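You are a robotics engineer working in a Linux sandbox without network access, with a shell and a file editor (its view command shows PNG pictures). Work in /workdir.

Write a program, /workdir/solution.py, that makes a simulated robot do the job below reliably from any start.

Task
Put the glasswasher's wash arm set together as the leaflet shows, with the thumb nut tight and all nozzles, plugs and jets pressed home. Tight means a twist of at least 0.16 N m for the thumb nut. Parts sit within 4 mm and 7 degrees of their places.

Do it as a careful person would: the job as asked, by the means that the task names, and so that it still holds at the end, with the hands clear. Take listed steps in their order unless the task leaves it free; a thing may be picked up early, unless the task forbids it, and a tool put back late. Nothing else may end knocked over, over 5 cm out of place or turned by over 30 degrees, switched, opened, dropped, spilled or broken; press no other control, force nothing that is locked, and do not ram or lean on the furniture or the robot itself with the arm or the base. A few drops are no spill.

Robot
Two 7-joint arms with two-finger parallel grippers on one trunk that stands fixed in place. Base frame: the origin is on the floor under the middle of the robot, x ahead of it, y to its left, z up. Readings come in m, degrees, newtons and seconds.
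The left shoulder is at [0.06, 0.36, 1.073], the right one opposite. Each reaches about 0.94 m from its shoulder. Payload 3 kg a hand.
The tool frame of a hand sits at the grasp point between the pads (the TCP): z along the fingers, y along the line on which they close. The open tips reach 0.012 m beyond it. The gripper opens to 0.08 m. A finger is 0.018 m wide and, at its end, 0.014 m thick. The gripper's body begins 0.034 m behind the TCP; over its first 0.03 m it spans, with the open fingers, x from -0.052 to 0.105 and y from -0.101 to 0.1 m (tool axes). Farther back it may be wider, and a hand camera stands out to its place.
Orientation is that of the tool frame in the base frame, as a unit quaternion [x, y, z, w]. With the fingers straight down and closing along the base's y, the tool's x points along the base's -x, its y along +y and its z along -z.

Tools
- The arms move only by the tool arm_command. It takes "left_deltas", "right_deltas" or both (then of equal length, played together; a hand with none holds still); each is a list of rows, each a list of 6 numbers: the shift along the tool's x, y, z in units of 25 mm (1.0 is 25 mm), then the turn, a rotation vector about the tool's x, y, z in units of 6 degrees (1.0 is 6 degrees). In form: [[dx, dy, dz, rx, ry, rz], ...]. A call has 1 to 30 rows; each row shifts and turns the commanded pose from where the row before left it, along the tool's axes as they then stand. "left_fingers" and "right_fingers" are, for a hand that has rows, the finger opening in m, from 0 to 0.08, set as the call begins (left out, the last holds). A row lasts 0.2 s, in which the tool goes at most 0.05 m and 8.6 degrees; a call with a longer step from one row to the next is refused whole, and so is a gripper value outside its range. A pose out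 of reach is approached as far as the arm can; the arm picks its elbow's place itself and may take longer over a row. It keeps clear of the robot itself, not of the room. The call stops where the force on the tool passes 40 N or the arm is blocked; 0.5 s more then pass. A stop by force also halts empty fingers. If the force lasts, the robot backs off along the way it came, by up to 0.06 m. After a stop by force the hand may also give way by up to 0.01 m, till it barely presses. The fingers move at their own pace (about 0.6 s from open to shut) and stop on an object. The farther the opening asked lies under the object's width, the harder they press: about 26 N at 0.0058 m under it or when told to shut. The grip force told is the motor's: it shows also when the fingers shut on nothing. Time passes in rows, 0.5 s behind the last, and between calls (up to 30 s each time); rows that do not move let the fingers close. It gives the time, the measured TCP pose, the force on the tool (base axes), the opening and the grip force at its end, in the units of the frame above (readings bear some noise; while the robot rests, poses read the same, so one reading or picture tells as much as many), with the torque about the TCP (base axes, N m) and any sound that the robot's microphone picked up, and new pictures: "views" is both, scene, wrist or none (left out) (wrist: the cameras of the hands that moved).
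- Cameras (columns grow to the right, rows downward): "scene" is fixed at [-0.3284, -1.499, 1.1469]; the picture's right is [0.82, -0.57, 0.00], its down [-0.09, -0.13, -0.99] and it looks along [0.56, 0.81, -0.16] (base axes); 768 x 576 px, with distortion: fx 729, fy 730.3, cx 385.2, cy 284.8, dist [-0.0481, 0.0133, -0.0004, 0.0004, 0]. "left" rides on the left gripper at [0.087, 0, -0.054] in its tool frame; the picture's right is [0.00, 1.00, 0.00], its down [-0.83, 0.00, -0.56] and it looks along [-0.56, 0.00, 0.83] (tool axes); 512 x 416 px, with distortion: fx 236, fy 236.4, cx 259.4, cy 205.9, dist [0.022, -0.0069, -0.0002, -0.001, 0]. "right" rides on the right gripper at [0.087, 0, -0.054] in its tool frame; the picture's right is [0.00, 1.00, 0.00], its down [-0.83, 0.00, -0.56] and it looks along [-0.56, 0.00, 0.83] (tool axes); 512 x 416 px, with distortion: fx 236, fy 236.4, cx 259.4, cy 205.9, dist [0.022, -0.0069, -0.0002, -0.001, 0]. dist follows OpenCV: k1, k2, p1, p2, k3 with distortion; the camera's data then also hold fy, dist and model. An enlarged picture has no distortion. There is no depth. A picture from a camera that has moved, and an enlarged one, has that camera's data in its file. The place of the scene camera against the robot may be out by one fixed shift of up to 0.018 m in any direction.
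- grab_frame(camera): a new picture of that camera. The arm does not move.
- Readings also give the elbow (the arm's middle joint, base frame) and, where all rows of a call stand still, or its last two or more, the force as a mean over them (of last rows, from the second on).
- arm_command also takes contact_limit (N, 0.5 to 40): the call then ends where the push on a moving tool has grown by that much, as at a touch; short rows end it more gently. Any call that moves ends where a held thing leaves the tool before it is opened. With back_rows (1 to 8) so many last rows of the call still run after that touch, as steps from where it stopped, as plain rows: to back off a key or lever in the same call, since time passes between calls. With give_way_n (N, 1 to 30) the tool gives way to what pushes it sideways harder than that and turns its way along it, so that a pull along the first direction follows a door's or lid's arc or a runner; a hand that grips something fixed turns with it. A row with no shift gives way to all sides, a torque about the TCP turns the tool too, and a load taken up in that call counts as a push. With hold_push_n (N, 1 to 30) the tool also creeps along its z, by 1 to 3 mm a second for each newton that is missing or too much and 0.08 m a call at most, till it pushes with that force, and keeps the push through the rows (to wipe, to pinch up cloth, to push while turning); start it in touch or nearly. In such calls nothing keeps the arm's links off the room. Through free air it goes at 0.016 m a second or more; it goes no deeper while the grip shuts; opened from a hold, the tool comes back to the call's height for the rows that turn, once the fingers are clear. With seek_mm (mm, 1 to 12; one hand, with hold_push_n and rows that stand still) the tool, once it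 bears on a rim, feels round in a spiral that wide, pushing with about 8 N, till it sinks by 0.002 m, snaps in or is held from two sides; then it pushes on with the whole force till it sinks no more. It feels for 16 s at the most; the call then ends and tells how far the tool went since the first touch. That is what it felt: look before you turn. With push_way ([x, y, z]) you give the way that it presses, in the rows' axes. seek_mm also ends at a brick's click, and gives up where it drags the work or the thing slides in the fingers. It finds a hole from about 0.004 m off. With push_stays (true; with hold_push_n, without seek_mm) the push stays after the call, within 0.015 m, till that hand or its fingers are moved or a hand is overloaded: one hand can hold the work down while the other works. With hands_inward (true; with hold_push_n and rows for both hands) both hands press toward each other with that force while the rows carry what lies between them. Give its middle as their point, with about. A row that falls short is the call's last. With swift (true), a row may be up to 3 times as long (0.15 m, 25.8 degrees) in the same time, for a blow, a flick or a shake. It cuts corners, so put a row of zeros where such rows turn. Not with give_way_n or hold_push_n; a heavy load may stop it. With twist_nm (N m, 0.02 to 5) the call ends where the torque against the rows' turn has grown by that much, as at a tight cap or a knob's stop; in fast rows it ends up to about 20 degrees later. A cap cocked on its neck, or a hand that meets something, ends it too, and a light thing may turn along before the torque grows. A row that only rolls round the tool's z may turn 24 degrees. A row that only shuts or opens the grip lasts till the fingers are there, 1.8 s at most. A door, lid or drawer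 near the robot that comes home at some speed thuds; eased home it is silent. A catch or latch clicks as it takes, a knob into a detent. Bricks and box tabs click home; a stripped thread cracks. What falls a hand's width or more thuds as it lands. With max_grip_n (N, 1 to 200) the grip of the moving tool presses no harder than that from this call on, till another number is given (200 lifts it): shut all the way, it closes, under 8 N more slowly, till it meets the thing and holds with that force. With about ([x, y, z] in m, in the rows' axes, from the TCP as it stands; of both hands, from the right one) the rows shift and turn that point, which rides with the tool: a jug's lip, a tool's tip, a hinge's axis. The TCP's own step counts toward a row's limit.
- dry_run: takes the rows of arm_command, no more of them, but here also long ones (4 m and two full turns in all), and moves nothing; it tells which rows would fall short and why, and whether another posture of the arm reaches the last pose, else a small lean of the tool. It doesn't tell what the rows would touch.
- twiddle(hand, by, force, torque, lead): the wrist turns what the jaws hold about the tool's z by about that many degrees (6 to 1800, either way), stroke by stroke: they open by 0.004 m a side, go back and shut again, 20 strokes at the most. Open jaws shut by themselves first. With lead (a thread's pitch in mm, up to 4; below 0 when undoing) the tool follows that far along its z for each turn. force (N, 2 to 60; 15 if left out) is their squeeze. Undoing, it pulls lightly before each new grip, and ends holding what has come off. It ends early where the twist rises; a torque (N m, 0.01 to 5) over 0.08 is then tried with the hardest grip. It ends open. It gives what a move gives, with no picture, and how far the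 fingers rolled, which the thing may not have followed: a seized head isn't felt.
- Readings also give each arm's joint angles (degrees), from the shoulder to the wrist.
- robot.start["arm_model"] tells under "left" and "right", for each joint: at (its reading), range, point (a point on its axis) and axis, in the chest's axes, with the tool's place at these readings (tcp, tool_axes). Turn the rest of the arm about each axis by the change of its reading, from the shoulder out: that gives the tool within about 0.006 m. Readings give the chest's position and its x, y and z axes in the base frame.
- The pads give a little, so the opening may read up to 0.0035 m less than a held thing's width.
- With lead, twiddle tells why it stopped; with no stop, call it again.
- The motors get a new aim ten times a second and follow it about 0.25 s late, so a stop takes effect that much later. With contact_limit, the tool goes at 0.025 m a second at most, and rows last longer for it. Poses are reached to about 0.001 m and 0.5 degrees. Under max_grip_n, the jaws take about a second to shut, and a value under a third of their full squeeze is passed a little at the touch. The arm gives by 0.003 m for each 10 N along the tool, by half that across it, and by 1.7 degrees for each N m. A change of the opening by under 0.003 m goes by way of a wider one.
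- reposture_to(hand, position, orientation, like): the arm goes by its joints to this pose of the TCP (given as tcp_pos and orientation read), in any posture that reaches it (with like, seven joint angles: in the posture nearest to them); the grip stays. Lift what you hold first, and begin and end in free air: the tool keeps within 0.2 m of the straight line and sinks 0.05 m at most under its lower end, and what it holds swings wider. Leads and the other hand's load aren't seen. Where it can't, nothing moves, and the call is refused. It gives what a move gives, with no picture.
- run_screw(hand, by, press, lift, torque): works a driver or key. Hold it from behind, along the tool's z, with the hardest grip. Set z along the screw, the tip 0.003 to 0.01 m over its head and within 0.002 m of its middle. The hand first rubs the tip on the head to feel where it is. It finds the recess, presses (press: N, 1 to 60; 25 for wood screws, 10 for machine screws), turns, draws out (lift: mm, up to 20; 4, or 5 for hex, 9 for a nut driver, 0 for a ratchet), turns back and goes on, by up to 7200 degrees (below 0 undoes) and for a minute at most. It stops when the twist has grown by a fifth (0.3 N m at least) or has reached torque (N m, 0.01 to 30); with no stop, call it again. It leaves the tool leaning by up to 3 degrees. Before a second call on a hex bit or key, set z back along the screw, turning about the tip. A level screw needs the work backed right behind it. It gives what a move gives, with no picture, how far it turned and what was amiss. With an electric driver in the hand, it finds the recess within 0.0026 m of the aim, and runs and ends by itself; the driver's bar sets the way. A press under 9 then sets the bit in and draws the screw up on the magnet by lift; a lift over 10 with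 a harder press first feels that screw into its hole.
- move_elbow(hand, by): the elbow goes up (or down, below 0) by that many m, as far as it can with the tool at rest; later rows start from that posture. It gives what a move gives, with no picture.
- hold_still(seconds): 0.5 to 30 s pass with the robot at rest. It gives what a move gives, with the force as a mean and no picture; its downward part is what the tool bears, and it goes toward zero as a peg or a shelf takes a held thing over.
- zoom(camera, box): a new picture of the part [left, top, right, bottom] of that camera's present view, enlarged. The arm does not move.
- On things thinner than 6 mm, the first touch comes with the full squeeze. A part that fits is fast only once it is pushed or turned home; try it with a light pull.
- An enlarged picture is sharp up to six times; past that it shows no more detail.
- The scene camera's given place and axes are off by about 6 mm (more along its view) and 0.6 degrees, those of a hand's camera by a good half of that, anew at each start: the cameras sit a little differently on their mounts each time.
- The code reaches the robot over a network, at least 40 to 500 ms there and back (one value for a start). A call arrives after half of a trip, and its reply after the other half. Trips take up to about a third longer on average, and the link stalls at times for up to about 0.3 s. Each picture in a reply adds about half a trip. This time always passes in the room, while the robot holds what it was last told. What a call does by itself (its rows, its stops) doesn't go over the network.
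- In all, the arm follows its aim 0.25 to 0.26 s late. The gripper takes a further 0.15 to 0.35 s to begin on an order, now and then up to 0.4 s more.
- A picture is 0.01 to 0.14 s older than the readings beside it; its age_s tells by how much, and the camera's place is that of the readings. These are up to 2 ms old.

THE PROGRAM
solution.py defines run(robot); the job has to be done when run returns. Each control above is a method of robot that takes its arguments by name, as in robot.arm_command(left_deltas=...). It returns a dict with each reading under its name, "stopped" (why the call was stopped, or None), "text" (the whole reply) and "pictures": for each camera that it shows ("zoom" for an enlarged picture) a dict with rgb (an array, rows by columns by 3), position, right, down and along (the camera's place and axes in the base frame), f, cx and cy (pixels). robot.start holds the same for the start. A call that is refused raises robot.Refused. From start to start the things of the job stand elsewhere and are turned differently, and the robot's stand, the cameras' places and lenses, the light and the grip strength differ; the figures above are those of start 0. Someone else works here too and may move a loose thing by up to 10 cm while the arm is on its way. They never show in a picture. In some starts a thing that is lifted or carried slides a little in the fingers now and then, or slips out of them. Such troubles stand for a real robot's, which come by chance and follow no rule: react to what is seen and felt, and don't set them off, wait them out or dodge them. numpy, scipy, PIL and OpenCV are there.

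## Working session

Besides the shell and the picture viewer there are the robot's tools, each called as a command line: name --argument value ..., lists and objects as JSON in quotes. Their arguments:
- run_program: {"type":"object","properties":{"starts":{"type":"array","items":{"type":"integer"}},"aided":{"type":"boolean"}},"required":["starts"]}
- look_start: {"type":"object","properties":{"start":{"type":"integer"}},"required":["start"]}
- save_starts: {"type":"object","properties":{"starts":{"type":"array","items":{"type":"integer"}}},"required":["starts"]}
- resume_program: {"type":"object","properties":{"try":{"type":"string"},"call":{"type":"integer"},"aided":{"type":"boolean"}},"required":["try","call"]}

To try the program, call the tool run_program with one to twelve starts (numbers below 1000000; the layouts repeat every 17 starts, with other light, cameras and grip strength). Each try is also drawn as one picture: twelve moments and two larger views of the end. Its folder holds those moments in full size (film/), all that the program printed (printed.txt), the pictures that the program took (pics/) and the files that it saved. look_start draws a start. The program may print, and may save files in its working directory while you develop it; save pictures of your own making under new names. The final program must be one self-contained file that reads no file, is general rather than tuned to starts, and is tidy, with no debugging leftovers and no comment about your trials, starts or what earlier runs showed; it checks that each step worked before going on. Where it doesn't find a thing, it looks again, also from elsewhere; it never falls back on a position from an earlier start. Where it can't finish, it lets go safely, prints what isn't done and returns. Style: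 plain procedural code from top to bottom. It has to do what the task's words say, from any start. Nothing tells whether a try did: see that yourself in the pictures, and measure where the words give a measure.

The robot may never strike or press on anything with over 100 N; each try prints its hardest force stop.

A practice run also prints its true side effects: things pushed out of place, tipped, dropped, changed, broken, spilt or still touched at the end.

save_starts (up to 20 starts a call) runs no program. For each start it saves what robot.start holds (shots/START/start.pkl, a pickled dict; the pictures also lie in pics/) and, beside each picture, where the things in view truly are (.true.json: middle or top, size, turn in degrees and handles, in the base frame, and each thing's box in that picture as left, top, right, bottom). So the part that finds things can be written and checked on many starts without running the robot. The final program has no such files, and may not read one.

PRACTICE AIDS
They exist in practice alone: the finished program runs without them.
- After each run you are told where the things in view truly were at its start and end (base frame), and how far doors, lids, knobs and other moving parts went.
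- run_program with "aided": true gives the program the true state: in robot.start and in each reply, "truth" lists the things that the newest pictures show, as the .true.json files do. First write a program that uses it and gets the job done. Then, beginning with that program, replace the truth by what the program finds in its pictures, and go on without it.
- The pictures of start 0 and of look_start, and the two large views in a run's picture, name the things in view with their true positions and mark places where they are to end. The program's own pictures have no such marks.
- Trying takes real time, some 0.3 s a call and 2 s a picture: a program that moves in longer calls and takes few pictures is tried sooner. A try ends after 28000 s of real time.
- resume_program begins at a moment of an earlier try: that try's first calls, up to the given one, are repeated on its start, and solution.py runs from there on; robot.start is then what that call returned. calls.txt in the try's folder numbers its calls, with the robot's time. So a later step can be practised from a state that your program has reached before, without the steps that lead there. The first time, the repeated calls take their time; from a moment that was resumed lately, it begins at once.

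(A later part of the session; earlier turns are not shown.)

```bash
cd /workdir && cat src/50_room.py src/60_find.py
```

```text
# ---------------------------------------------------------------- keeping clear of things

# The palm, the box on its back, the camera's strut, the camera, the flange and the wrist (tool frame).
HAND_BODY = np.array([[(-20, -101, -105), (20, 101, -34)], [(-52, -18, -80), (-20, 18, -43)],
                      [(20, -8, -100), (75, 8, -60)], [(72, -15, -82), (105, 15, -46)],
                      [(-52, -98, -150), (52, 98, -100)], [(-66, -66, -280), (66, 66, -150)]]) * MM
TRAY_HALF = np.array([165, 135]) * MM
TRAY_FLOOR = 4 * MM
TRAY_RIM = 11 * MM
TRAY = make_shape(lines=[*[((-150, y, 11), (150, y, 11)) for y in (-135, 135)],
                         *[((x, -120, 11), (x, 120, 11)) for x in (-165, 165)]])


def box_skin(low, high, spacing=5 * MM):
    """Points on the faces of a box."""
    counts = np.ceil((np.subtract(high, low)) / spacing).astype(int) + 1
    grid = np.stack(np.meshgrid(*map(np.linspace, low, high, counts)), axis=-1).reshape(-1, 3)
    return grid[(np.isclose(grid, low) | np.isclose(grid, high)).any(axis=1)]


def circle(radius, z, spacing=4 * MM):
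    angles = np.linspace(0, 2 * np.pi, int(2 * np.pi * radius / spacing) + 4, endpoint=False)
    return np.column_stack([radius * np.cos(angles), radius * np.sin(angles), np.full(len(angles), z)])


def skin(kind):
    """Points on the surface of a part, in its own frame."""
    shape = SHAPES[kind]
    if "skin" not in shape:
        points = [box_skin(low, high, 6 * MM) for low, high in shape["boxes"]]
        for a, b in zip(shape["profile"], shape["profile"][1:]):
            points += [circle(*ring) for ring in np.linspace(b, a, int(np.linalg.norm(b - a) / (7 * MM)) + 1, False)]
        shape["skin"] = np.vstack(points + [circle(*ring) for ring in shape["profile"][:1]])
    return shape["skin"]


def bounds(kind):
    return np.array([skin(kind).min(axis=0), skin(kind).max(axis=0)])


def middle_of(thing):
    return apply(thing["place"], bounds(thing["kind"]).mean(axis=0))


def furnish(trays):
    """Notes the trays, with their rims, ribs and sockets, and the leaflet that stands behind them."""
    table = np.mean([tray[2, 3] for tray in trays.values()])
    trays = {side: pose([*tray[:2, 3], table], tray[:3, :3]) for side, tray in trays.items()}
    across = trays["left"][:3, 3] - trays["right"][:3, 3]
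    station = pose(trays["right"][:3, 3] + across / 2, turn(UP, bearing(across) - 90))
    rim = box_skin((*-TRAY_HALF, 0), (*TRAY_HALF, 4 * MM), 4 * MM)
    rim = rim[(np.abs(rim[:, :2]) > TRAY_HALF - 6 * MM).any(axis=1) & (rim[:, 2] > 0)] + [0, 0, 8 * MM]
    ribs = [box_skin(np.array([x - 4, near, 12]) * MM, np.array([x + 4, far, 12]) * MM)
            for x in (-85, 85) for near, far in ((-8, 31), (59, 109))]
    sockets = [circle((11 if abs(x + y) == 180 else 8.5) * MM, 16 * MM) + np.array([x, y, 0]) * MM
               for x in (-105, -35, 35, 105) for y in (-75, 0, 75)]
    sheet = box_skin((0, -0.213, 0), (0, 0.213, 0.305), 0.012) @ turn([0, 1, 0], 30).T
    foot = box_skin((0, -0.213, 6 * MM), (0.19, 0.213, 6 * MM), 0.012)
    bench.update(station=station, trays=trays, table=table)
    bench["leaflet"] = apply(station, np.vstack([sheet, foot]) + [TRAY_HALF[0], 0, 0])
    bench["fixed"] = np.vstack([apply(trays["left"], np.vstack([rim, *ribs])),
                                apply(trays["right"], np.vstack([rim, *sockets])), bench["leaflet"]])


def floor_at(points):
    """The height of the table, the tray or the hub's foot under these points."""
    height = np.zeros(np.shape(points)[:-1])
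    for tray in bench["trays"].values():
        height[(np.abs(apply(inverse(tray), points)[..., :2]) < TRAY_HALF).all(axis=-1)] = TRAY_FLOOR
    for hub in things_of("hub"):
        height[np.linalg.norm(apply(inverse(hub["place"]), points)[..., :2], axis=-1) < 73 * MM] = 12 * MM
    return bench["table"] + height


def things_of(kind):
    return [thing for thing in bench["things"] if thing["kind"] == kind]


def put_at(thing, place):
    """Notes a thing's new place. What is mounted on it goes along."""
    change = place @ inverse(thing["place"])
    thing["place"] = place
    for other in bench["things"]:
        if other.get("on") is thing:
            put_at(other, change @ other["place"])


def loose(kind):
    return [thing for thing in things_of(kind) if not thing.get("on") and not thing.get("held")]


def mounted(kind):
    return [thing for thing in things_of(kind) if thing.get("on")]


def load_of(hand):
    return next((thing for thing in bench["things"] if thing.get("held") == hand), None)


def obstacles(but=None):
    """Points on everything that stands on the table."""
    things = [thing for thing in bench["things"] if thing is not but and not thing.get("held")]
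    return np.vstack([bench["fixed"]] + [apply(thing["place"], skin(thing["kind"])) for thing in things])


def gap(boxes, place, points, enough=0.03):
    """The least distance from the points to boxes that stand at this place, or enough if it is more."""
    local = apply(inverse(place), points)
    near = ((local > boxes[:, 0].min(axis=0) - enough) & (local < boxes[:, 1].max(axis=0) + enough)).all(axis=1)
    beyond = np.maximum(boxes[:, 0] - local[near, None], local[near, None] - boxes[:, 1])
    distances = np.linalg.norm(np.maximum(beyond, 0), axis=-1) + np.minimum(beyond.max(axis=-1), 0)
    return distances.min(initial=enough)


def corners_of(boxes):
    return np.vstack([np.where(choice, boxes[:, 1], boxes[:, 0]) for choice in itertools.product((0, 1), repeat=3)])


def floor_gap(tool, boxes):
    corners = apply(tool, corners_of(boxes))
    return (corners[:, 2] - floor_at(corners)).min()


def clearances(tool, width, points, load=None):
    """How near the hand's body comes to these points or the table, and how near the fingers and their load come."""
    body = min(floor_gap(tool, HAND_BODY), gap(HAND_BODY, tool, points))
    fingers = gap(finger_blocks(width) * MM, tool, points)
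    if load:
        fingers = min(fingers, gap(bounds(load["kind"])[None], tool @ load["in hand"], points))
    return body, fingers


def twist(hand, tool):
    """How far the arm's last joint is from the middle of its range at this pose."""
    return heading(hand, tool) - bearing(tool[:3, 3] - shoulder(hand)) + 45 * SIDE[hand]


def strain(hand, tool):
    """A cost for how awkward this pose is for the arm. It is infinite out of reach."""
    turned, length = abs(twist(hand, tool)), stretch(hand, tool)
    if turned > 150 or length > 0.705:
        return np.inf
    return 0.5 * (turned / 150) ** 2 + (turned / 150) ** 6 + (max(length - 0.66, 0) / 0.04) ** 2


def crowding(room, wanted):
    """A cost for having only this much room. It is infinite where things touch."""
    return np.inf if room < 0.5 * MM else 8 * (max(wanted - room, 0) / wanted) ** 3


def effort(hand, tool, width, points, bound=np.inf, load=None):
    """A cost for coming down to this pose from above. The reckoning ends once it passes the bound."""
    cost = strain(hand, tool)
    for lift, share in ((0, 1), (0.025, 0.2), (0.06, 0.2)):
        if cost >= bound:
            return np.inf
        body, fingers = clearances(shifted(tool, lift * UP), width, points, load)
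        cost += share * (crowding(body, 12 * MM) + crowding(fingers, 5 * MM))
    return cost


def easiest(hand, tools, width, points, bound=np.inf):
    """The tool pose of the least effort among these, as (effort, pose)."""
    best = (np.inf, None)
    for tool in sorted(tools, key=lambda tool: strain(hand, tool)):
        best = min(best, (effort(hand, tool, width, points, min(best[0], bound)), tool), key=first)
    return best


def route(hand, goal):
    """The shortest way to the goal that keeps clear of everything, as a list of poses."""
    start, width, points, load = rig["aim"][hand], opening(hand), obstacles(), load_of(hand)
    wanted = min(0.022, *(min(clearances(end, width, points, load)) - 1 * MM for end in (start, goal)))
    front = bench["station"][0, 3] + 0.03
    ways = []
    for rise, fall, round_front in itertools.product(np.arange(0, 0.25, 0.03), np.arange(0, 0.25, 0.03), (0, 1)):
        way = [shifted(start, rise * UP), shifted(goal, fall * UP), goal]
        if round_front:
            way[1:1] = [shifted(p, [min(front - p[0, 3], 0), 0, 0]) for p in way[:2]]
        ways.append((sum(map(distance, [start] + way, way)) + 0.5 * (rise + fall), way))
    best, most = None, -np.inf
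    for _, way in sorted(ways, key=first):
        spare = 0
        for step in path(hand, start, way, 0.025, 10)[1:]:
            near_end = min(distance(step, start), distance(step, goal)) < 0.05
            spare = min(spare, min(clearances(step, width, points, load)) - (wanted if near_end else 0.022),
                        0.715 - stretch(hand, step))
            if spare <= most:
                break
        if spare > most:
            best, most = way, spare
        if most >= 0:
            break
    return [b for a, b in zip([start] + best, best) if not np.allclose(a, b)] or [goal]


def go(hand, goal):
    """Takes the hand through free air to the goal."""
    stopped = move(hand, *route(hand, goal), rest=1)
    if stopped:
        raise Trouble(f"the {hand} hand was stopped on its way ({stopped})")


def park(hand):
    aside = pose([0.33, 0.47 * SIDE[hand], bench["table"] + 0.33], hand_rotation())
    if distance(rig["aim"][hand], aside) > 0.02:
        go(hand, aside)


def travel(hand, goal):
    park(OTHER[hand])
    go(hand, goal)


# ---------------------------------------------------------------- telling things by their colour and outline

HUES = {"nozzle": (195, 250), "plug": (-20, 18), "jet": (26, 116), "tray": (116, 170)}
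GRID = 2 * MM


def hsv(view):
    if "hsv" not in view:
        view["hsv"] = cv2.cvtColor(smooth(view) * rig["white"][view["hand"]] / 255, cv2.COLOR_RGB2HSV)
    return np.moveaxis(view["hsv"], -1, 0)


def coloured(view, kind):
    """Which pixels have the colour of this kind of thing."""
    hue, saturation, value = hsv(view)
    if kind in HUES:
        low, high = HUES[kind]
        return (np.abs(wrap(hue - (low + high) / 2)) < (high - low) / 2) & (saturation > 0.28) & (value > 0.06)
    if kind in ("nut", "strainer"):
        span = int(0.09 * view["f"] / (view["camera"][2, 3] - bench["table"]))
        return (saturation < 0.25) & (value < 0.75 * cv2.blur(value, (span, span)))
    return saturation < 0.2


def cover(view, bodies):
    """The pixels that these convex bodies, each given by its points, cover in a view."""
    mask = np.zeros(view["rgb"].shape[:2], np.uint8)
    for body in bodies:
        corners = cv2.convexHull(np.round(project(view, body) * 16).astype(np.int32))
        cv2.fillConvexPoly(mask, corners, 1, shift=4)
    return mask > 0


def bodies_of(shape, place):
    rings = [circle(*ring, 2 * MM) for ring in shape["profile"]]
    bodies = [corners_of(box[None]) for box in shape["boxes"]] + [np.vstack(pair) for pair in zip(rings, rings[1:])]
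    return [apply(place, body) for body in bodies]


def grown(mask, pixels):
    return cv2.dilate(mask.astype(np.uint8), np.ones((2 * pixels + 1, 2 * pixels + 1))) > 0


def middle_pixel(mask):
    return np.argwhere(mask).mean(axis=0)[::-1]


def place_in(view, thing):
    """Where a thing was when the view was taken. One in the other hand counts as out of sight."""
    if thing.get("held") == view["hand"]:
        return view["tool"] @ thing["in hand"]
    return pose([0, 0, -1]) if thing.get("held") else thing["place"]


def hidden(view, things):
    """The pixels that show the fingers, the leaflet or one of these things, but for the hub's foot."""
    bodies = [bench["leaflet"], *bodies_of(fingers_shape(view["opening"]), view["tool"])]
    for thing in things:
        bodies += bodies_of(SHAPES[thing["kind"]], place_in(view, thing))[3 * (thing["kind"] == "hub"):]
    return grown(cover(view, bodies), 4) | (view["rgb"].max(axis=-1) == 0)


def rested(kind, middle, rotation):
    """The pose of a thing, turned like this, that rests on the floor under this middle."""
    position = middle - rotation @ bounds(kind).mean(axis=0)
    position[2] = floor_at(middle) - (skin(kind) @ rotation[2]).min()
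    return pose(position, rotation)


def attitude(place):
    return "upright" if place[2, 2] > 0.75 else "upside down" if place[2, 2] < -0.75 else "lying"


def on_table(points, margin=0.0):
    local = apply(inverse(bench["station"]), points)
    return (local[..., 0] > margin - 0.22) & (local[..., 0] < 0.42 - margin) & (np.abs(local[..., 1]) < 0.62 - margin)


def patches(view, kind, known):
    """The patches of a view that have the colour and about the size of this kind of small part."""
    mask = cv2.medianBlur(np.uint8(coloured(view, kind) & ~hidden(view, known)), 3)
    count, labels, stats, middles = cv2.connectedComponentsWithStats(cv2.morphologyEx(mask, cv2.MORPH_CLOSE, np.ones((3, 3))))
    low, high = bounds(kind)
    found = []
    for label in range(1, count):
        point = at_height(view, middles[label], bench["table"] + 0.014)
        scale = view["f"] / apply(inverse(view["camera"]), point)[2]
        if on_table(point) and 0.3 < stats[label, 4] / ((high - low)[0] * scale) ** 2 < 5:
            corner = np.maximum(middles[label] - 0.03 * scale, 0).astype(int)
            window = tuple(slice(start, start + int(0.06 * scale)) for start in corner[::-1])
            own = binary_fill_holes(labels[window] == label)
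            found.append({"point": point, "mask": own, "rgb": own, "f": view["f"], "camera": view["camera"],
                          "middle": view["middle"] - corner})
    return found


def lay_onto(kind, rotation, patch):
    """Where a part that rests turned like this must be to make the patch, and how well the outlines then agree."""
    place = rested(kind, patch["point"], rotation)
    for _ in range(2):
        drawn = cover(patch, bodies_of(SHAPES[kind], place))
        if not drawn.any():
            return place, 0.0
        here, there = at_height(patch, [middle_pixel(drawn), middle_pixel(patch["mask"])], patch["point"][2])
        place = rested(kind, apply(place, bounds(kind).mean(axis=0)) + there - here, rotation)
    drawn = cover(patch, bodies_of(SHAPES[kind], place))
    return place, (drawn & patch["mask"]).sum() / (drawn | patch["mask"]).sum()


def resting_poses(kind, seen):
    """The ways a small part may rest, with how well each explains these patches of it. The best comes first."""
    rotations = [np.eye(3), turn([1, 0, 0], 180)] + [turn(UP, yaw) @ turn([0, 1, 0], 90) for yaw in range(0, 360, 12)]
    poses = []
    for rotation in rotations:
        places, agreements = zip(*[lay_onto(kind, rotation, patch) for patch in seen])
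        poses.append((np.mean(agreements) + 0.04 * rotation[2, 2].clip(0), places[0]))
    return sorted(poses, key=first, reverse=True)


def find_small(kind, views, known):
    """Nozzles, plugs, jets or the nut, as a list of (how sure, pose)."""
    found = [patch for view in views for patch in patches(view, kind, known)]
    found.sort(key=lambda patch: np.linalg.norm(patch["point"] - patch["camera"][:3, 3]))
    results = []
    while found:
        same = [np.linalg.norm(patch["point"] - found[0]["point"]) < 0.015 for patch in found]
        results.append(resting_poses(kind, list(itertools.compress(found, same))[:3])[0])
        found = list(itertools.compress(found, np.logical_not(same)))
    return results


def edges_from_above(views, height, known):
    """A grid over the bench at this height, with the views' edges on it and the share of green."""
    xs, ys = np.meshgrid(np.arange(-0.24, 0.44, GRID), np.arange(-0.7, 0.7, GRID))
    grid = np.dstack([xs, ys, np.full(xs.shape, height)]) + bench["station"][:3, 3]
    total, weights = 0, 1e-4
    for view in views:
        pixels = project(view, grid)
        free = sample(np.float32(~hidden(view, known)), pixels) > 0.99
        weight = free * np.exp(-((grid - view["camera"][:3, 3])[..., :2] ** 2).sum(axis=-1, keepdims=True) / 0.22 ** 2)
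        layers = [edge_field(sample(smooth(view), pixels)), sample(np.float32(coloured(view, "tray")), pixels)]
        total, weights = total + weight * np.dstack(layers), weights + weight
    return grid, cv2.GaussianBlur(np.float32(total / weights), (0, 0), 1.2)


def likely_spots(kind, roll, views, known, count):
    """Where the edges of a part's upper face best match the edges seen from above, as a list of poses."""
    points, ways = (vectors @ turn([1, 0, 0], roll).T for vectors in outline(SHAPES[kind], 5 * UP, 1 * MM))
    points -= [0, points[:, 1].mean(), min(points[:, 2].min(), 0)]
    top = {"hub": 12 * MM, "wash arm": 16 * MM, "nut": 25.8 * MM}.get(kind, points[:, 2].max())
    grid, layers = edges_from_above(views, top + (6 if kind in ARMS else 2) * MM, known)
    on_top = (np.abs(points[:, 2] - top) < 1.5 * MM) & (np.abs(ways[:, 2]) < 0.1)
    points, ways = points[on_top], ways[on_top]
    reach = int(np.linalg.norm(points[:, :2], axis=1).max() / GRID) + 2
    layers = cv2.copyMakeBorder(layers, reach, reach, reach, reach, cv2.BORDER_CONSTANT)
    best, yaws = np.full(grid.shape[:2], -1.0), np.zeros(grid.shape[:2])
    for yaw in range(0, 180, 2) if kind in ARMS else [0]:
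        kernel = np.zeros((2 * reach + 1, 2 * reach + 1, 3), np.float32)
        wx, wy, _ = (ways @ turn(UP, yaw).T).T
        for share, values in ((1, [wy * wy - wx * wx, -2 * wx * wy, 0 * wx]), (0.75, [0 * wx, 0 * wx, 0 * wx - 0.15])):
            columns, rows, _ = np.round(points * share @ turn(UP, yaw).T / GRID).astype(int).T + reach
            np.add.at(kernel, (rows, columns), np.transpose(values) / len(points))
        score = cv2.matchTemplate(layers, kernel, cv2.TM_CCORR)
        yaws[score > best] = yaw
        best = np.maximum(best, score)
    best[~on_table(grid)] = -1
    spots = []
    for _ in range(count):
        at = np.unravel_index(best.argmax(), best.shape)
        spots.append(rested(kind, grid[at], turn(UP, yaws[at]) @ turn([1, 0, 0], roll)))
        best[np.linalg.norm(grid - grid[at], axis=-1) < 0.02 + reach * GRID / 3] = -1
    return spots


def nearest(views, point, count=2):
    return sorted(views, key=lambda view: np.linalg.norm(view["camera"][:3, 3] - point))[:count]


def colour_share(kind, place, view):
    """How much of a part's outline, put at this place, is filled with its colour."""
    drawn = cover(view, bodies_of(SHAPES[kind], place))
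    return coloured(view, kind)[drawn].mean() if drawn.any() else 0.0


def rolled(kind, place, degrees):
    middle = pose([0, 0, SHAPES[kind]["boxes"][0, 1, 2] / 2])
    return place @ middle @ pose(rotation=turn([1, 0, 0], degrees)) @ inverse(middle)


def edge_support(shape, place, views):
    """The share of a shape's edges, put at this place, that the views show."""
    return refine(shape, place, views, np.full(6, 1e-6), np.eye(3), (), place)[1]


def fit_arm(kind, spot, rolls, views):
    """How sure it is that an arm lies near this spot, rolled by about one of these angles, and its pose."""
    axes = turn(UP, bearing(spot[:3, 0]))
    best = (None, -1)
    for roll in rolls:
        start = rolled(kind, shifted(spot, 4 * MM * UP), roll)
        best = max(best, fit(SHAPES[kind], start, views, (8, 6, 8), (18, 3, 2), axes), key=lambda entry: entry[1])
        if best[1] > 0.87:
            break
    lines = SHAPES[kind]["lines"]
    ends = dict(SHAPES[kind], rims=[], lines=lines[np.abs(lines[:, :, 0].mean(axis=1)) > 0.1])
    return best[1] * min(edge_support(ends, best[0], views) / 0.5, 1), best[0]


def find_large(kind, views, known):
    """The hub, the arms, the strainer, the rings or the nut, as a list of (how sure, pose)."""
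    results = []
    for roll in (0, 90) if kind == "rinse arm" else (0,):
        for spot in likely_spots(kind, roll, views, known, 2 * COUNTS[kind] + 1):
            near = nearest(views, spot[:3, 3])
            if kind in ARMS:
                sure, place = fit_arm(kind, spot, (0,) if roll else (0, 35, -35), near)
            else:
                spot[2, 3] = bench["table"] if kind == "hub" else spot[2, 3]
                sure, place = max((fit(SHAPES[kind], spot, [view], (5, 5, 0), 0)[::-1] for view in near), key=first)
            results.append((sure * min(colour_share(kind, place, near[0]) / 0.45, 1), place))
            if sum(sure > 0.78 for sure, _ in results) == COUNTS[kind]:
                return results
    return results
```

```bash
cd /workdir && cat src/65_survey.py src/70_plan.py
```

```text
# ---------------------------------------------------------------- looking round the bench

def tray_in(view):
    """The pose of the green tray on this hand's side, going by its outline and its known size."""
    green = cv2.morphologyEx(np.uint8(coloured(view, "tray")), cv2.MORPH_OPEN, np.ones((3, 3)))
    span = int(view["f"] / 22)
    count, labels, stats, middles = cv2.connectedComponentsWithStats(
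        cv2.morphologyEx(green, cv2.MORPH_CLOSE, np.ones((span, span))))
    eye, guess = view["camera"][:3, 3], shoulder(view["hand"])[2] - 0.32
    ours = [label for label in range(1, count) if stats[label, 4] > (0.2 * view["f"]) ** 2
            and at_height(view, middles[label], guess)[1] * SIDE[view["hand"]] > 0.05]
    if not ours:
        raise Trouble(f"the {view['hand']} tray is not in sight")
    points = at_height(view, np.argwhere(labels == max(ours, key=lambda label: stats[label, 4]))[:, ::-1], guess)
    middle, size, angle = cv2.minAreaRect(np.float32(points[:, :2] / MM))
    scale = 2 * TRAY_HALF.sum() / (sum(size) * MM)
    return pose(eye + (np.array([*middle, guess / MM]) * MM - eye) * scale - TRAY_RIM * UP, turn(UP, wrap(angle, 90)))


def look_down_on(hand, point):
    """Takes the hand's camera high above this point of the table."""
    rotation = hand_rotation(0, -10)
    eye = point + [-0.09, 0, 0.48]
    go(hand, pose(eye - rotation @ rig["mount"][hand][:3, 3], rotation))


def views_from_above(shift):
    """Each hand looks down on its tray, and then on the middle of the bench."""
    views = []
    for hand in HANDS:
        look_down_on(hand, bench["trays"][hand][:3, 3] + shift)
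    for hand in HANDS:
        views.append(look_over(hand))
        look_down_on(hand, bench["station"][:3, 3] + shift + [-0.02, 0.05 * SIDE[hand], 0])
        views.append(look_over(hand))
        look_down_on(hand, bench["trays"][hand][:3, 3] + shift)
    return views


def others_near(thing, view):
    """The shapes and places of the things that may hide part of this one."""
    places = [(other, place_in(view, other)) for other in bench["things"] if other is not thing]
    return [(SHAPES[other["kind"]], place) for other, place in places if distance(place, thing["place"]) < 0.16]


def follow_arm(arm, views, spin, tilt=0.0):
    """Finds how far a mounted arm has turned on the spindle, and how it leans. Returns its pose and the support."""
    return fit(SHAPES[arm["kind"]], arm["place"], views, (0.4, 0.4, 0.5), (tilt / 2, tilt, spin),
               arm["place"][:3, :3], others_near(arm, views[-1]))


def note_spin(arm, place):
    """Notes the turn of the two arms, which the saddle keeps together."""
    wash = mounted("wash arm")[0]
    put_at(wash, wash["place"] @ pose(rotation=turn(UP, wrap(bearing(place[:3, 0]) - bearing(arm["place"][:3, 0])))))


def recognise(views):
    """Notes where the hub, what is on it and all loose parts are now."""
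    bench["things"] = [thing for thing in bench["things"] if thing.get("held") or thing.get("on") or thing["kind"] == "hub"]
    for hub in things_of("hub"):
        sure, place = max(find_large("hub", views, [thing for thing in bench["things"] if thing.get("held")]), key=first)
        if sure > 0.4 and distance(place, hub["place"]) > 5 * MM:
            put_at(hub, place)
            hub["measured"] = False
    for wash in mounted("wash arm"):
        starts = [wash["place"] @ pose(rotation=turn(UP, spin)) for spin in (0, 45, -45, 90)]
        fits = [fit(SHAPES["wash arm"], start, nearest(views, start[:3, 3]), (2, 2, 1), (0, 0, 24)) for start in starts]
        note_spin(wash, max(fits, key=lambda entry: entry[1])[0])
    for kind, count in COUNTS.items():
        for find in (find_small,) if kind in PEGS else (find_large, find_small) if kind == "nut" else (find_large,):
            missing = count - len(things_of(kind))
            found = sorted(find(kind, views, bench["things"]), key=first, reverse=True) if missing else []
            bench["things"] += [{"kind": kind, "place": place} for sure, place in found[:missing] if sure > 0.5]


def missing_parts():
    return [kind for kind, count in COUNTS.items() if len(things_of(kind)) < count]


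def survey():
    """Looks the bench over, from up to three sets of places until every part is accounted for."""
    for hand in HANDS:
        check_hold(hand, strict=False)
    for _ in range(3):
        bench["surveys"] += 1
        views = views_from_above(0.05 * level(137 * bench["surveys"]) * (bench["surveys"] > 1))
        if bench["surveys"] == 1:
            furnish({view["hand"]: fit(TRAY, tray_in(view), [view], (6, 6, 8), (0, 0, 1))[0] for view in views[::2]})
        recognise(views)
        if not missing_parts():
            return


def free_spots(near):
    """Spots on the table and the trays, as (cost, point). The roomiest ones near this point come first."""
    xs, ys = np.meshgrid(np.arange(-0.15, 0.3, 0.025), np.arange(-0.55, 0.56, 0.025))
    spots = apply(bench["station"], np.column_stack([xs.ravel(), ys.ravel(), np.zeros(xs.size)]))
    spots[:, 2] = floor_at(spots)
    rooms = KDTree(obstacles()[:, :2]).query(spots[:, :2])[0]
    costs = 4 * np.clip(1 - rooms / 0.07, 0, 1) ** 2 + 2 * np.linalg.norm(spots - near, axis=1)
    for hub in things_of("hub"):
        costs += 30 * np.clip(0.21 - np.linalg.norm(spots - hub["place"][:3, 3], axis=1), 0, 1)
    return sorted(zip(costs[rooms > 0.03], spots[rooms > 0.03]), key=first)


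def feel_table():
    """Takes the table's height from a light touch of the fingertips."""
    hand, points = "left", obstacles()
    spots = free_spots(bench["trays"][hand][:3, 3] * [0.8, 1, 1])[:12]
    tools = [pose(spot + 12 * MM * UP, hand_rotation(yaw)) for _, spot in spots for yaw in (0, -45)]
    tool = min(tools, key=lambda tool: effort(hand, tool, 0.01, points))
    set_fingers(hand, 0.01)
    travel(hand, shifted(tool, 10 * MM * UP))
    if not move(hand, shifted(tool, -10 * MM * UP), pace=1 * MM, contact_limit=3):
        raise Trouble("the fingers did not feel the table")
    error = (tcp(hand) - tool)[2, 3] * UP
    move(hand, shifted(tool, 0.05 * UP))
    furnish({side: shifted(tray, error) for side, tray in bench["trays"].items()})
    for thing in bench["things"]:
        thing["place"] = shifted(thing["place"], error)


def measure_hub():
    """Finds the hub's axis closely, from two opposite sides, so that the camera's errors cancel."""
    if not things_of("hub"):
        raise Trouble("the hub is not to be seen")
    hub = things_of("hub")[0]
    middle = hub["place"][:3, 3]
    hand = min(HANDS, key=lambda hand: np.linalg.norm(shoulder(hand) - middle) + bool(load_of(hand)))
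    views = []
    for side in (-1, 1):
        yaw = bearing(middle - shoulder(hand)) - 20 * SIDE[hand] + 85 * side
        travel(hand, pose(middle + 0.17 * UP, hand_rotation(yaw)))
        views.append(look(hand, apply(hub["place"], [*circle(0.075, 0.012), SPINDLE_TOP * UP]), 6 * MM))
    start = pose([*middle[:2], bench["table"]])
    place, support = fit(SHAPES["hub"], start, views, (6, 6, 0), 0, blockers=others_near(hub, views[0]))
    if support < 0.45:
        raise Trouble("the hub is not where it was")
    put_at(hub, place)
    hub["measured"] = True


def get_ready():
    """Calibrates the cameras, and finds the trays, the parts and the height of the table."""
    bench.update(things=[], surveys=0)
    trays = {}
    for hand in HANDS:
        for ahead, across in ((0.36, 0.27), (0.42, 0.36), (0.3, 0.2)):
            outlook = pose([ahead, across * SIDE[hand], shoulder(hand)[2] + 0.09], hand_rotation())
            move(hand, shifted(tcp(hand), max(outlook[2, 3] - tcp(hand)[2, 3], 0) * UP), outlook, rest=2, fingers=0.08)
            if calibrate(hand):
                trays[hand] = tray_in(look_wide(hand))
                break
        else:
            raise Trouble(f"the {hand} camera does not see its fingers")
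    furnish(trays)
    survey()
    feel_table()


# ---------------------------------------------------------------- choosing how to take and to fit a part

# How high (mm) the fingertips stay above the underside of a part that stands upright.
TIPS = {"strainer": 12, "ring": 1.8, "wash arm": 4, "rinse arm": 3, "nut": 15, "nozzle": 13, "plug": 13, "jet": 12}
YAWS = range(0, 360, 15)
FLIP = pose(rotation=turn([1, 0, 0], 180))
NUT_START_TURN = 225


def width_of(kind):
    return 2 * bounds(kind)[1, 1]


def stem_of(kind):
    return SHAPES[kind]["profile"][2, 1]


def roll_of(place):
    """How far an arm is rolled about its length."""
    return np.degrees(np.arctan2(place[2, 1], place[2, 2]))


def pinch(over, rotation, tips):
    """The tool pose with the middle of the pads over this point and the lowest corner of the fingertips at this height."""
    middle = tips + 9 * MM * (abs(rotation[2, 0]) + abs(rotation[2, 2]))
    return pose(np.array([over[0], over[1], middle]) - 3 * MM * rotation[:, 2], rotation)


def grasps(thing):
    """Ways to grip a thing as it rests, as (cost, whether it can be fitted so, tool poses that hold it alike)."""
    kind, place = thing["kind"], thing["place"]
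    tips, height = TIPS[kind] * MM, bounds(kind)[1, 2]
    if kind in ARMS and abs(roll_of(place)) < 20:
        return [(abs(pitch) / 15 + 30 * (aside - 0.03) + 100 * rise, True,
                 [place @ pinch(aside * level(yaw), hand_rotation(yaw, pitch), tips + rise)])
                for yaw in (0, 180) for pitch in (0, -12, 10) for aside in (0.03, 0.042) for rise in (0, 3 * MM)]
    if kind in ARMS:
        middle, along = middle_of(thing), bearing(place[:3, 0])
        rise = 2 * MM if abs(roll_of(place)) > 60 else -5 * MM
        return [(10 * abs(aside), False, [pinch(middle + aside * place[:3, 0], hand_rotation(along + yaw), middle[2] + rise)])
                for yaw in (0, 180) for aside in (0, -0.03, 0.03)]
    if attitude(place) == "lying":
        ways = []
        for yaw, pitch, direct in ((0, -45, True), (180, 27, True), (0, 0, False), (180, 0, False), (0, -20, False),
                                   (180, -20, False)):
            rotation = hand_rotation(bearing(place[:3, 2]) + yaw, pitch)
            over = apply(place, UP * (stem_of(kind) + (11 if direct else 7) * MM))
            ways.append((0.5 * (pitch > 0), direct and kind in PEGS, [pinch(over, rotation, floor_at(over) + 1.2 * MM)]))
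        return ways
    if attitude(place) == "upside down" and kind not in ("ring", "strainer"):
        crown = place @ pose(height * UP) @ FLIP
        return [(100 * rise, False, [crown @ pinch(0 * UP, hand_rotation(yaw, pitch), rise) for yaw in YAWS])
                for pitch in (-45, 28) for rise in (2 * MM, 5 * MM)]
    return [((pitch / 22) ** 2 + 0.1 * (pitch < 0), kind != "nut" or pitch == 0,
             [place @ pinch(0 * UP, hand_rotation(yaw, pitch), tips) for yaw in YAWS])
            for pitch in (0, 12, -12, 24, -24, -36)]


def open_seats(kind, any_hole):
    """Where the next part of this kind may go, as (cost, what it goes on, pose). Inner holes are filled first."""
    if kind in PEGS:
        arm = mounted(HOLES[kind][0])[0]
        top = SHAPES[arm["kind"]]["boxes"][0, 1, 2]
        seats = [arm["place"] @ pose([side * x * MM, 0, top - stem_of(kind)]) for x in HOLES[kind][1] for side in (-1, 1)]
        seats = [seat for seat in seats if all(distance(seat, peg["place"]) > 0.01 for peg in mounted(kind))]
        inmost = distance(seats[0], arm["place"]) + 0.01
        return [(0, arm, seat) for seat in seats if any_hole or distance(seat, arm["place"]) < inmost]
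    hub = things_of("hub")[0]
    height = [z for name, z in STACK if name == kind][len(mounted(kind))]
    seat = shifted(hub["place"], height * MM * UP)
    if kind == "wash arm":
        return [(spread_cost(seat, yaw), hub, pose(seat[:3, 3], turn(UP, yaw))) for yaw in range(0, 180, 15)]
    if kind == "rinse arm":
        wash = mounted("wash arm")[0]
        return [(0, wash, pose(seat[:3, 3], wash["place"][:3, :3] @ turn(UP, 90)))]
    return [(0, hub, seat)]


def spread_cost(seat, yaw):
    """A cost for having the wash arm at this bearing: its ends should be alike in reach and not hang over loose parts."""
    place = pose(seat[:3, 3], turn(UP, yaw))
    reach = abs(level(yaw) @ unit((seat[:3, 3] - shoulder("right")) * [1, 1, 0]))
    covered = 0
    for thing in bench["things"]:
        if thing["kind"] in (*PEGS, "ring", "nut") and not thing.get("on"):
            x, y = np.abs(apply(inverse(place), thing["place"][:3, 3])[:2])
            covered += min(np.hypot(max(x - 0.146, 0), y), np.hypot(x, max(y - 0.122, 0))) < 0.055
    return 4 * reach ** 2 + 0.4 * covered + crowding(gap(bounds("wash arm")[None], place, bench["leaflet"]), 0.02)


def release_lift(thing, seat):
    """How far above its seat a part must be let go, lest the spindle meet the palm."""
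    if thing["kind"] not in ("strainer", "ring"):
        return 0.0
    tool = seat @ inverse(thing["in hand"])
    return max(bench["table"] + SPINDLE_TOP - 0.030 - tool[2, 3], 0)


def view_cost(hand, tool, seat, arm, points):
    """A cost for the view of a hole: it is best along the arm, and nothing should stand in the way."""
    hole, eye = seat[:3, 3] + 0.011 * UP, camera_at(hand, shifted(tool, 0.012 * UP))[:3, 3]
    sight = np.array([[(-1 * MM, -1 * MM, 0.012), (1 * MM, 1 * MM, np.linalg.norm(eye - hole))]])
    above = points[points[:, 2] > hole[2]]
    blocked = gap(sight, pose(hole, turn_between(UP, eye - hole)), above) < 1 * MM
    return 1.5 * (tool[:3, 1] @ arm["place"][:3, 0]) ** 2 + 3 * blocked


def best_seat(hand, thing, points, bound=np.inf):
    """The easiest seat for a part held like this, as (cost, what it goes on, the part's pose there)."""
    kind, grip = thing["kind"], inverse(thing["in hand"])
    lean = angle_between(thing["in hand"][:3, 2], -UP)
    options = []
    for cost, base, seat in open_seats(kind, lean > 40) if lean < (4 if kind == "nut" else 68 if kind in PEGS else 40) else ():
        for spin in (0, 180) if kind in ARMS else YAWS:
            place = seat @ pose(rotation=turn(UP, spin))
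            lift = 0.013 if kind == "nut" else 3.5 * MM if lean > 40 else release_lift(thing, seat)
            tool = shifted(place @ grip, lift * UP)
            turned = strain(hand, tool @ pose(rotation=turn(UP, NUT_START_TURN))) / 4 if kind == "nut" else 0
            if kind == "nut" and not 85 < twist(hand, tool) < 135:
                continue
            options.append((cost + turned + strain(hand, tool), cost + turned, base, place, tool))
    best = (np.inf, None, None)
    for least, cost, base, place, tool in sorted(options, key=first):
        if least >= min(best[0], bound):
            break
        cost += effort(hand, tool, width_of(kind) + 6 * MM, points, min(best[0], bound) - cost)
        if kind in PEGS and cost < best[0]:
            cost += view_cost(hand, tool, place, base, points)
        best = min(best, (cost, base, place), key=first)
    return best


def best_grasp(thing, direct):
    """The easiest grip of a loose thing, as (cost, hand, tool pose). A direct one also reckons with fitting it."""
    points = obstacles(but=thing)
    best = (np.inf, None, None)
    for (cost, fits, tools), hand in itertools.product(grasps(thing), HANDS):
        if cost < best[0] and (fits or not direct):
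            more, tool = easiest(hand, tools, width_of(thing["kind"]) + 0.01, points, best[0] - cost)
            cost += more
            if direct and cost < best[0]:
                cost += best_seat(hand, dict(thing, **{"in hand": inverse(tool) @ thing["place"]}), points, best[0] - cost)[0]
            best = min(best, (cost, hand, tool), key=first)
    return best


def best_spin(planner):
    """The planner's best result, and by how many degrees the mounted arms should be turned first to get it."""
    best, best_cost, chosen = planner(), np.inf, 0
    best_cost = best[0]
    for wash in mounted("wash arm"):
        home = wash["place"]
        for spin in (25, -25, 50, -50, 80, -80):
            bother = 3 + abs(spin) / 80
            put_at(wash, home @ pose(rotation=turn(UP, spin)))
            if best_cost > bother + 2 and gap(bounds("wash arm")[None], wash["place"], bench["leaflet"]) > 8 * MM:
                plan = planner()
                if plan[0] + bother < best_cost:
                    best, best_cost, chosen = plan, plan[0] + bother, spin
        put_at(wash, home)
    return best, chosen


def laying_lean(thing):
    """The hand's pitch and roll for putting its load down, and the way that the load will then rest (tool frame)."""
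    axes = thing["in hand"][:3, :3]
    if thing["kind"] in ARMS:
        roll = np.degrees(np.arctan2(-axes[1, 2], -axes[2, 2]))
        pitch = np.degrees(np.arctan2(axes[2, 0], axes[0, 0]))
        return -wrap(pitch, 180), np.clip(roll, *((-42, 42) if abs(roll) > 60 else (-14, 14))), axes[:, 2]
    upright = np.degrees(np.arctan2(-axes[0, 2], -axes[2, 2]))
    pitch = upright if abs(upright) < 40 else upright - 90 * np.sign(upright)
    return np.clip(pitch, -47, 30), 0, hand_rotation(0, pitch)[2]


def best_resting_place(hand, thing):
    """Where to put a part down so that it can be taken up again to be fitted, as (tool pose, the part's pose)."""
    kind, points = thing["kind"], obstacles()
    width = opening(hand) + 0.012
    pitch, roll, upward = laying_lean(thing)
    best = (np.inf, None, None)
    for spot_cost, spot in free_spots(tcp(hand)[:3, 3])[:150]:
        if spot_cost + 1.5 > best[0]:
            break
        for yaw in range(0, 360, 30):
            rotation = hand_rotation(yaw, pitch, roll)
            held = rotation @ thing["in hand"][:3, :3]
            tool = rested(kind, spot, held) @ inverse(thing["in hand"])
            lowest = min(floor_gap(tool, HAND_BODY) - 2 * MM, floor_gap(tool, finger_blocks(width)[[0, 3]] * MM) - 0.5 * MM)
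            tool = shifted(tool, max(-lowest, 0) * UP)
            cost = spot_cost + effort(hand, tool, width, points, best[0] - spot_cost, thing)
            place = rested(kind, spot, turn_between(rotation @ upward, UP) @ held)
            if cost < best[0] and on_table(apply(place, corners_of(bounds(kind)[None])), 0.03).all():
                cost += min((more + easiest(other, tools, width, points, best[0] - cost)[0] for other in HANDS
                             for more, fits, tools in grasps({"kind": kind, "place": place}) if fits), default=0)
                best = min(best, (cost, tool, place), key=first)
    if best[1] is None:
        raise Trouble(f"there is no room to put the {kind} down")
    return best[1:]
```

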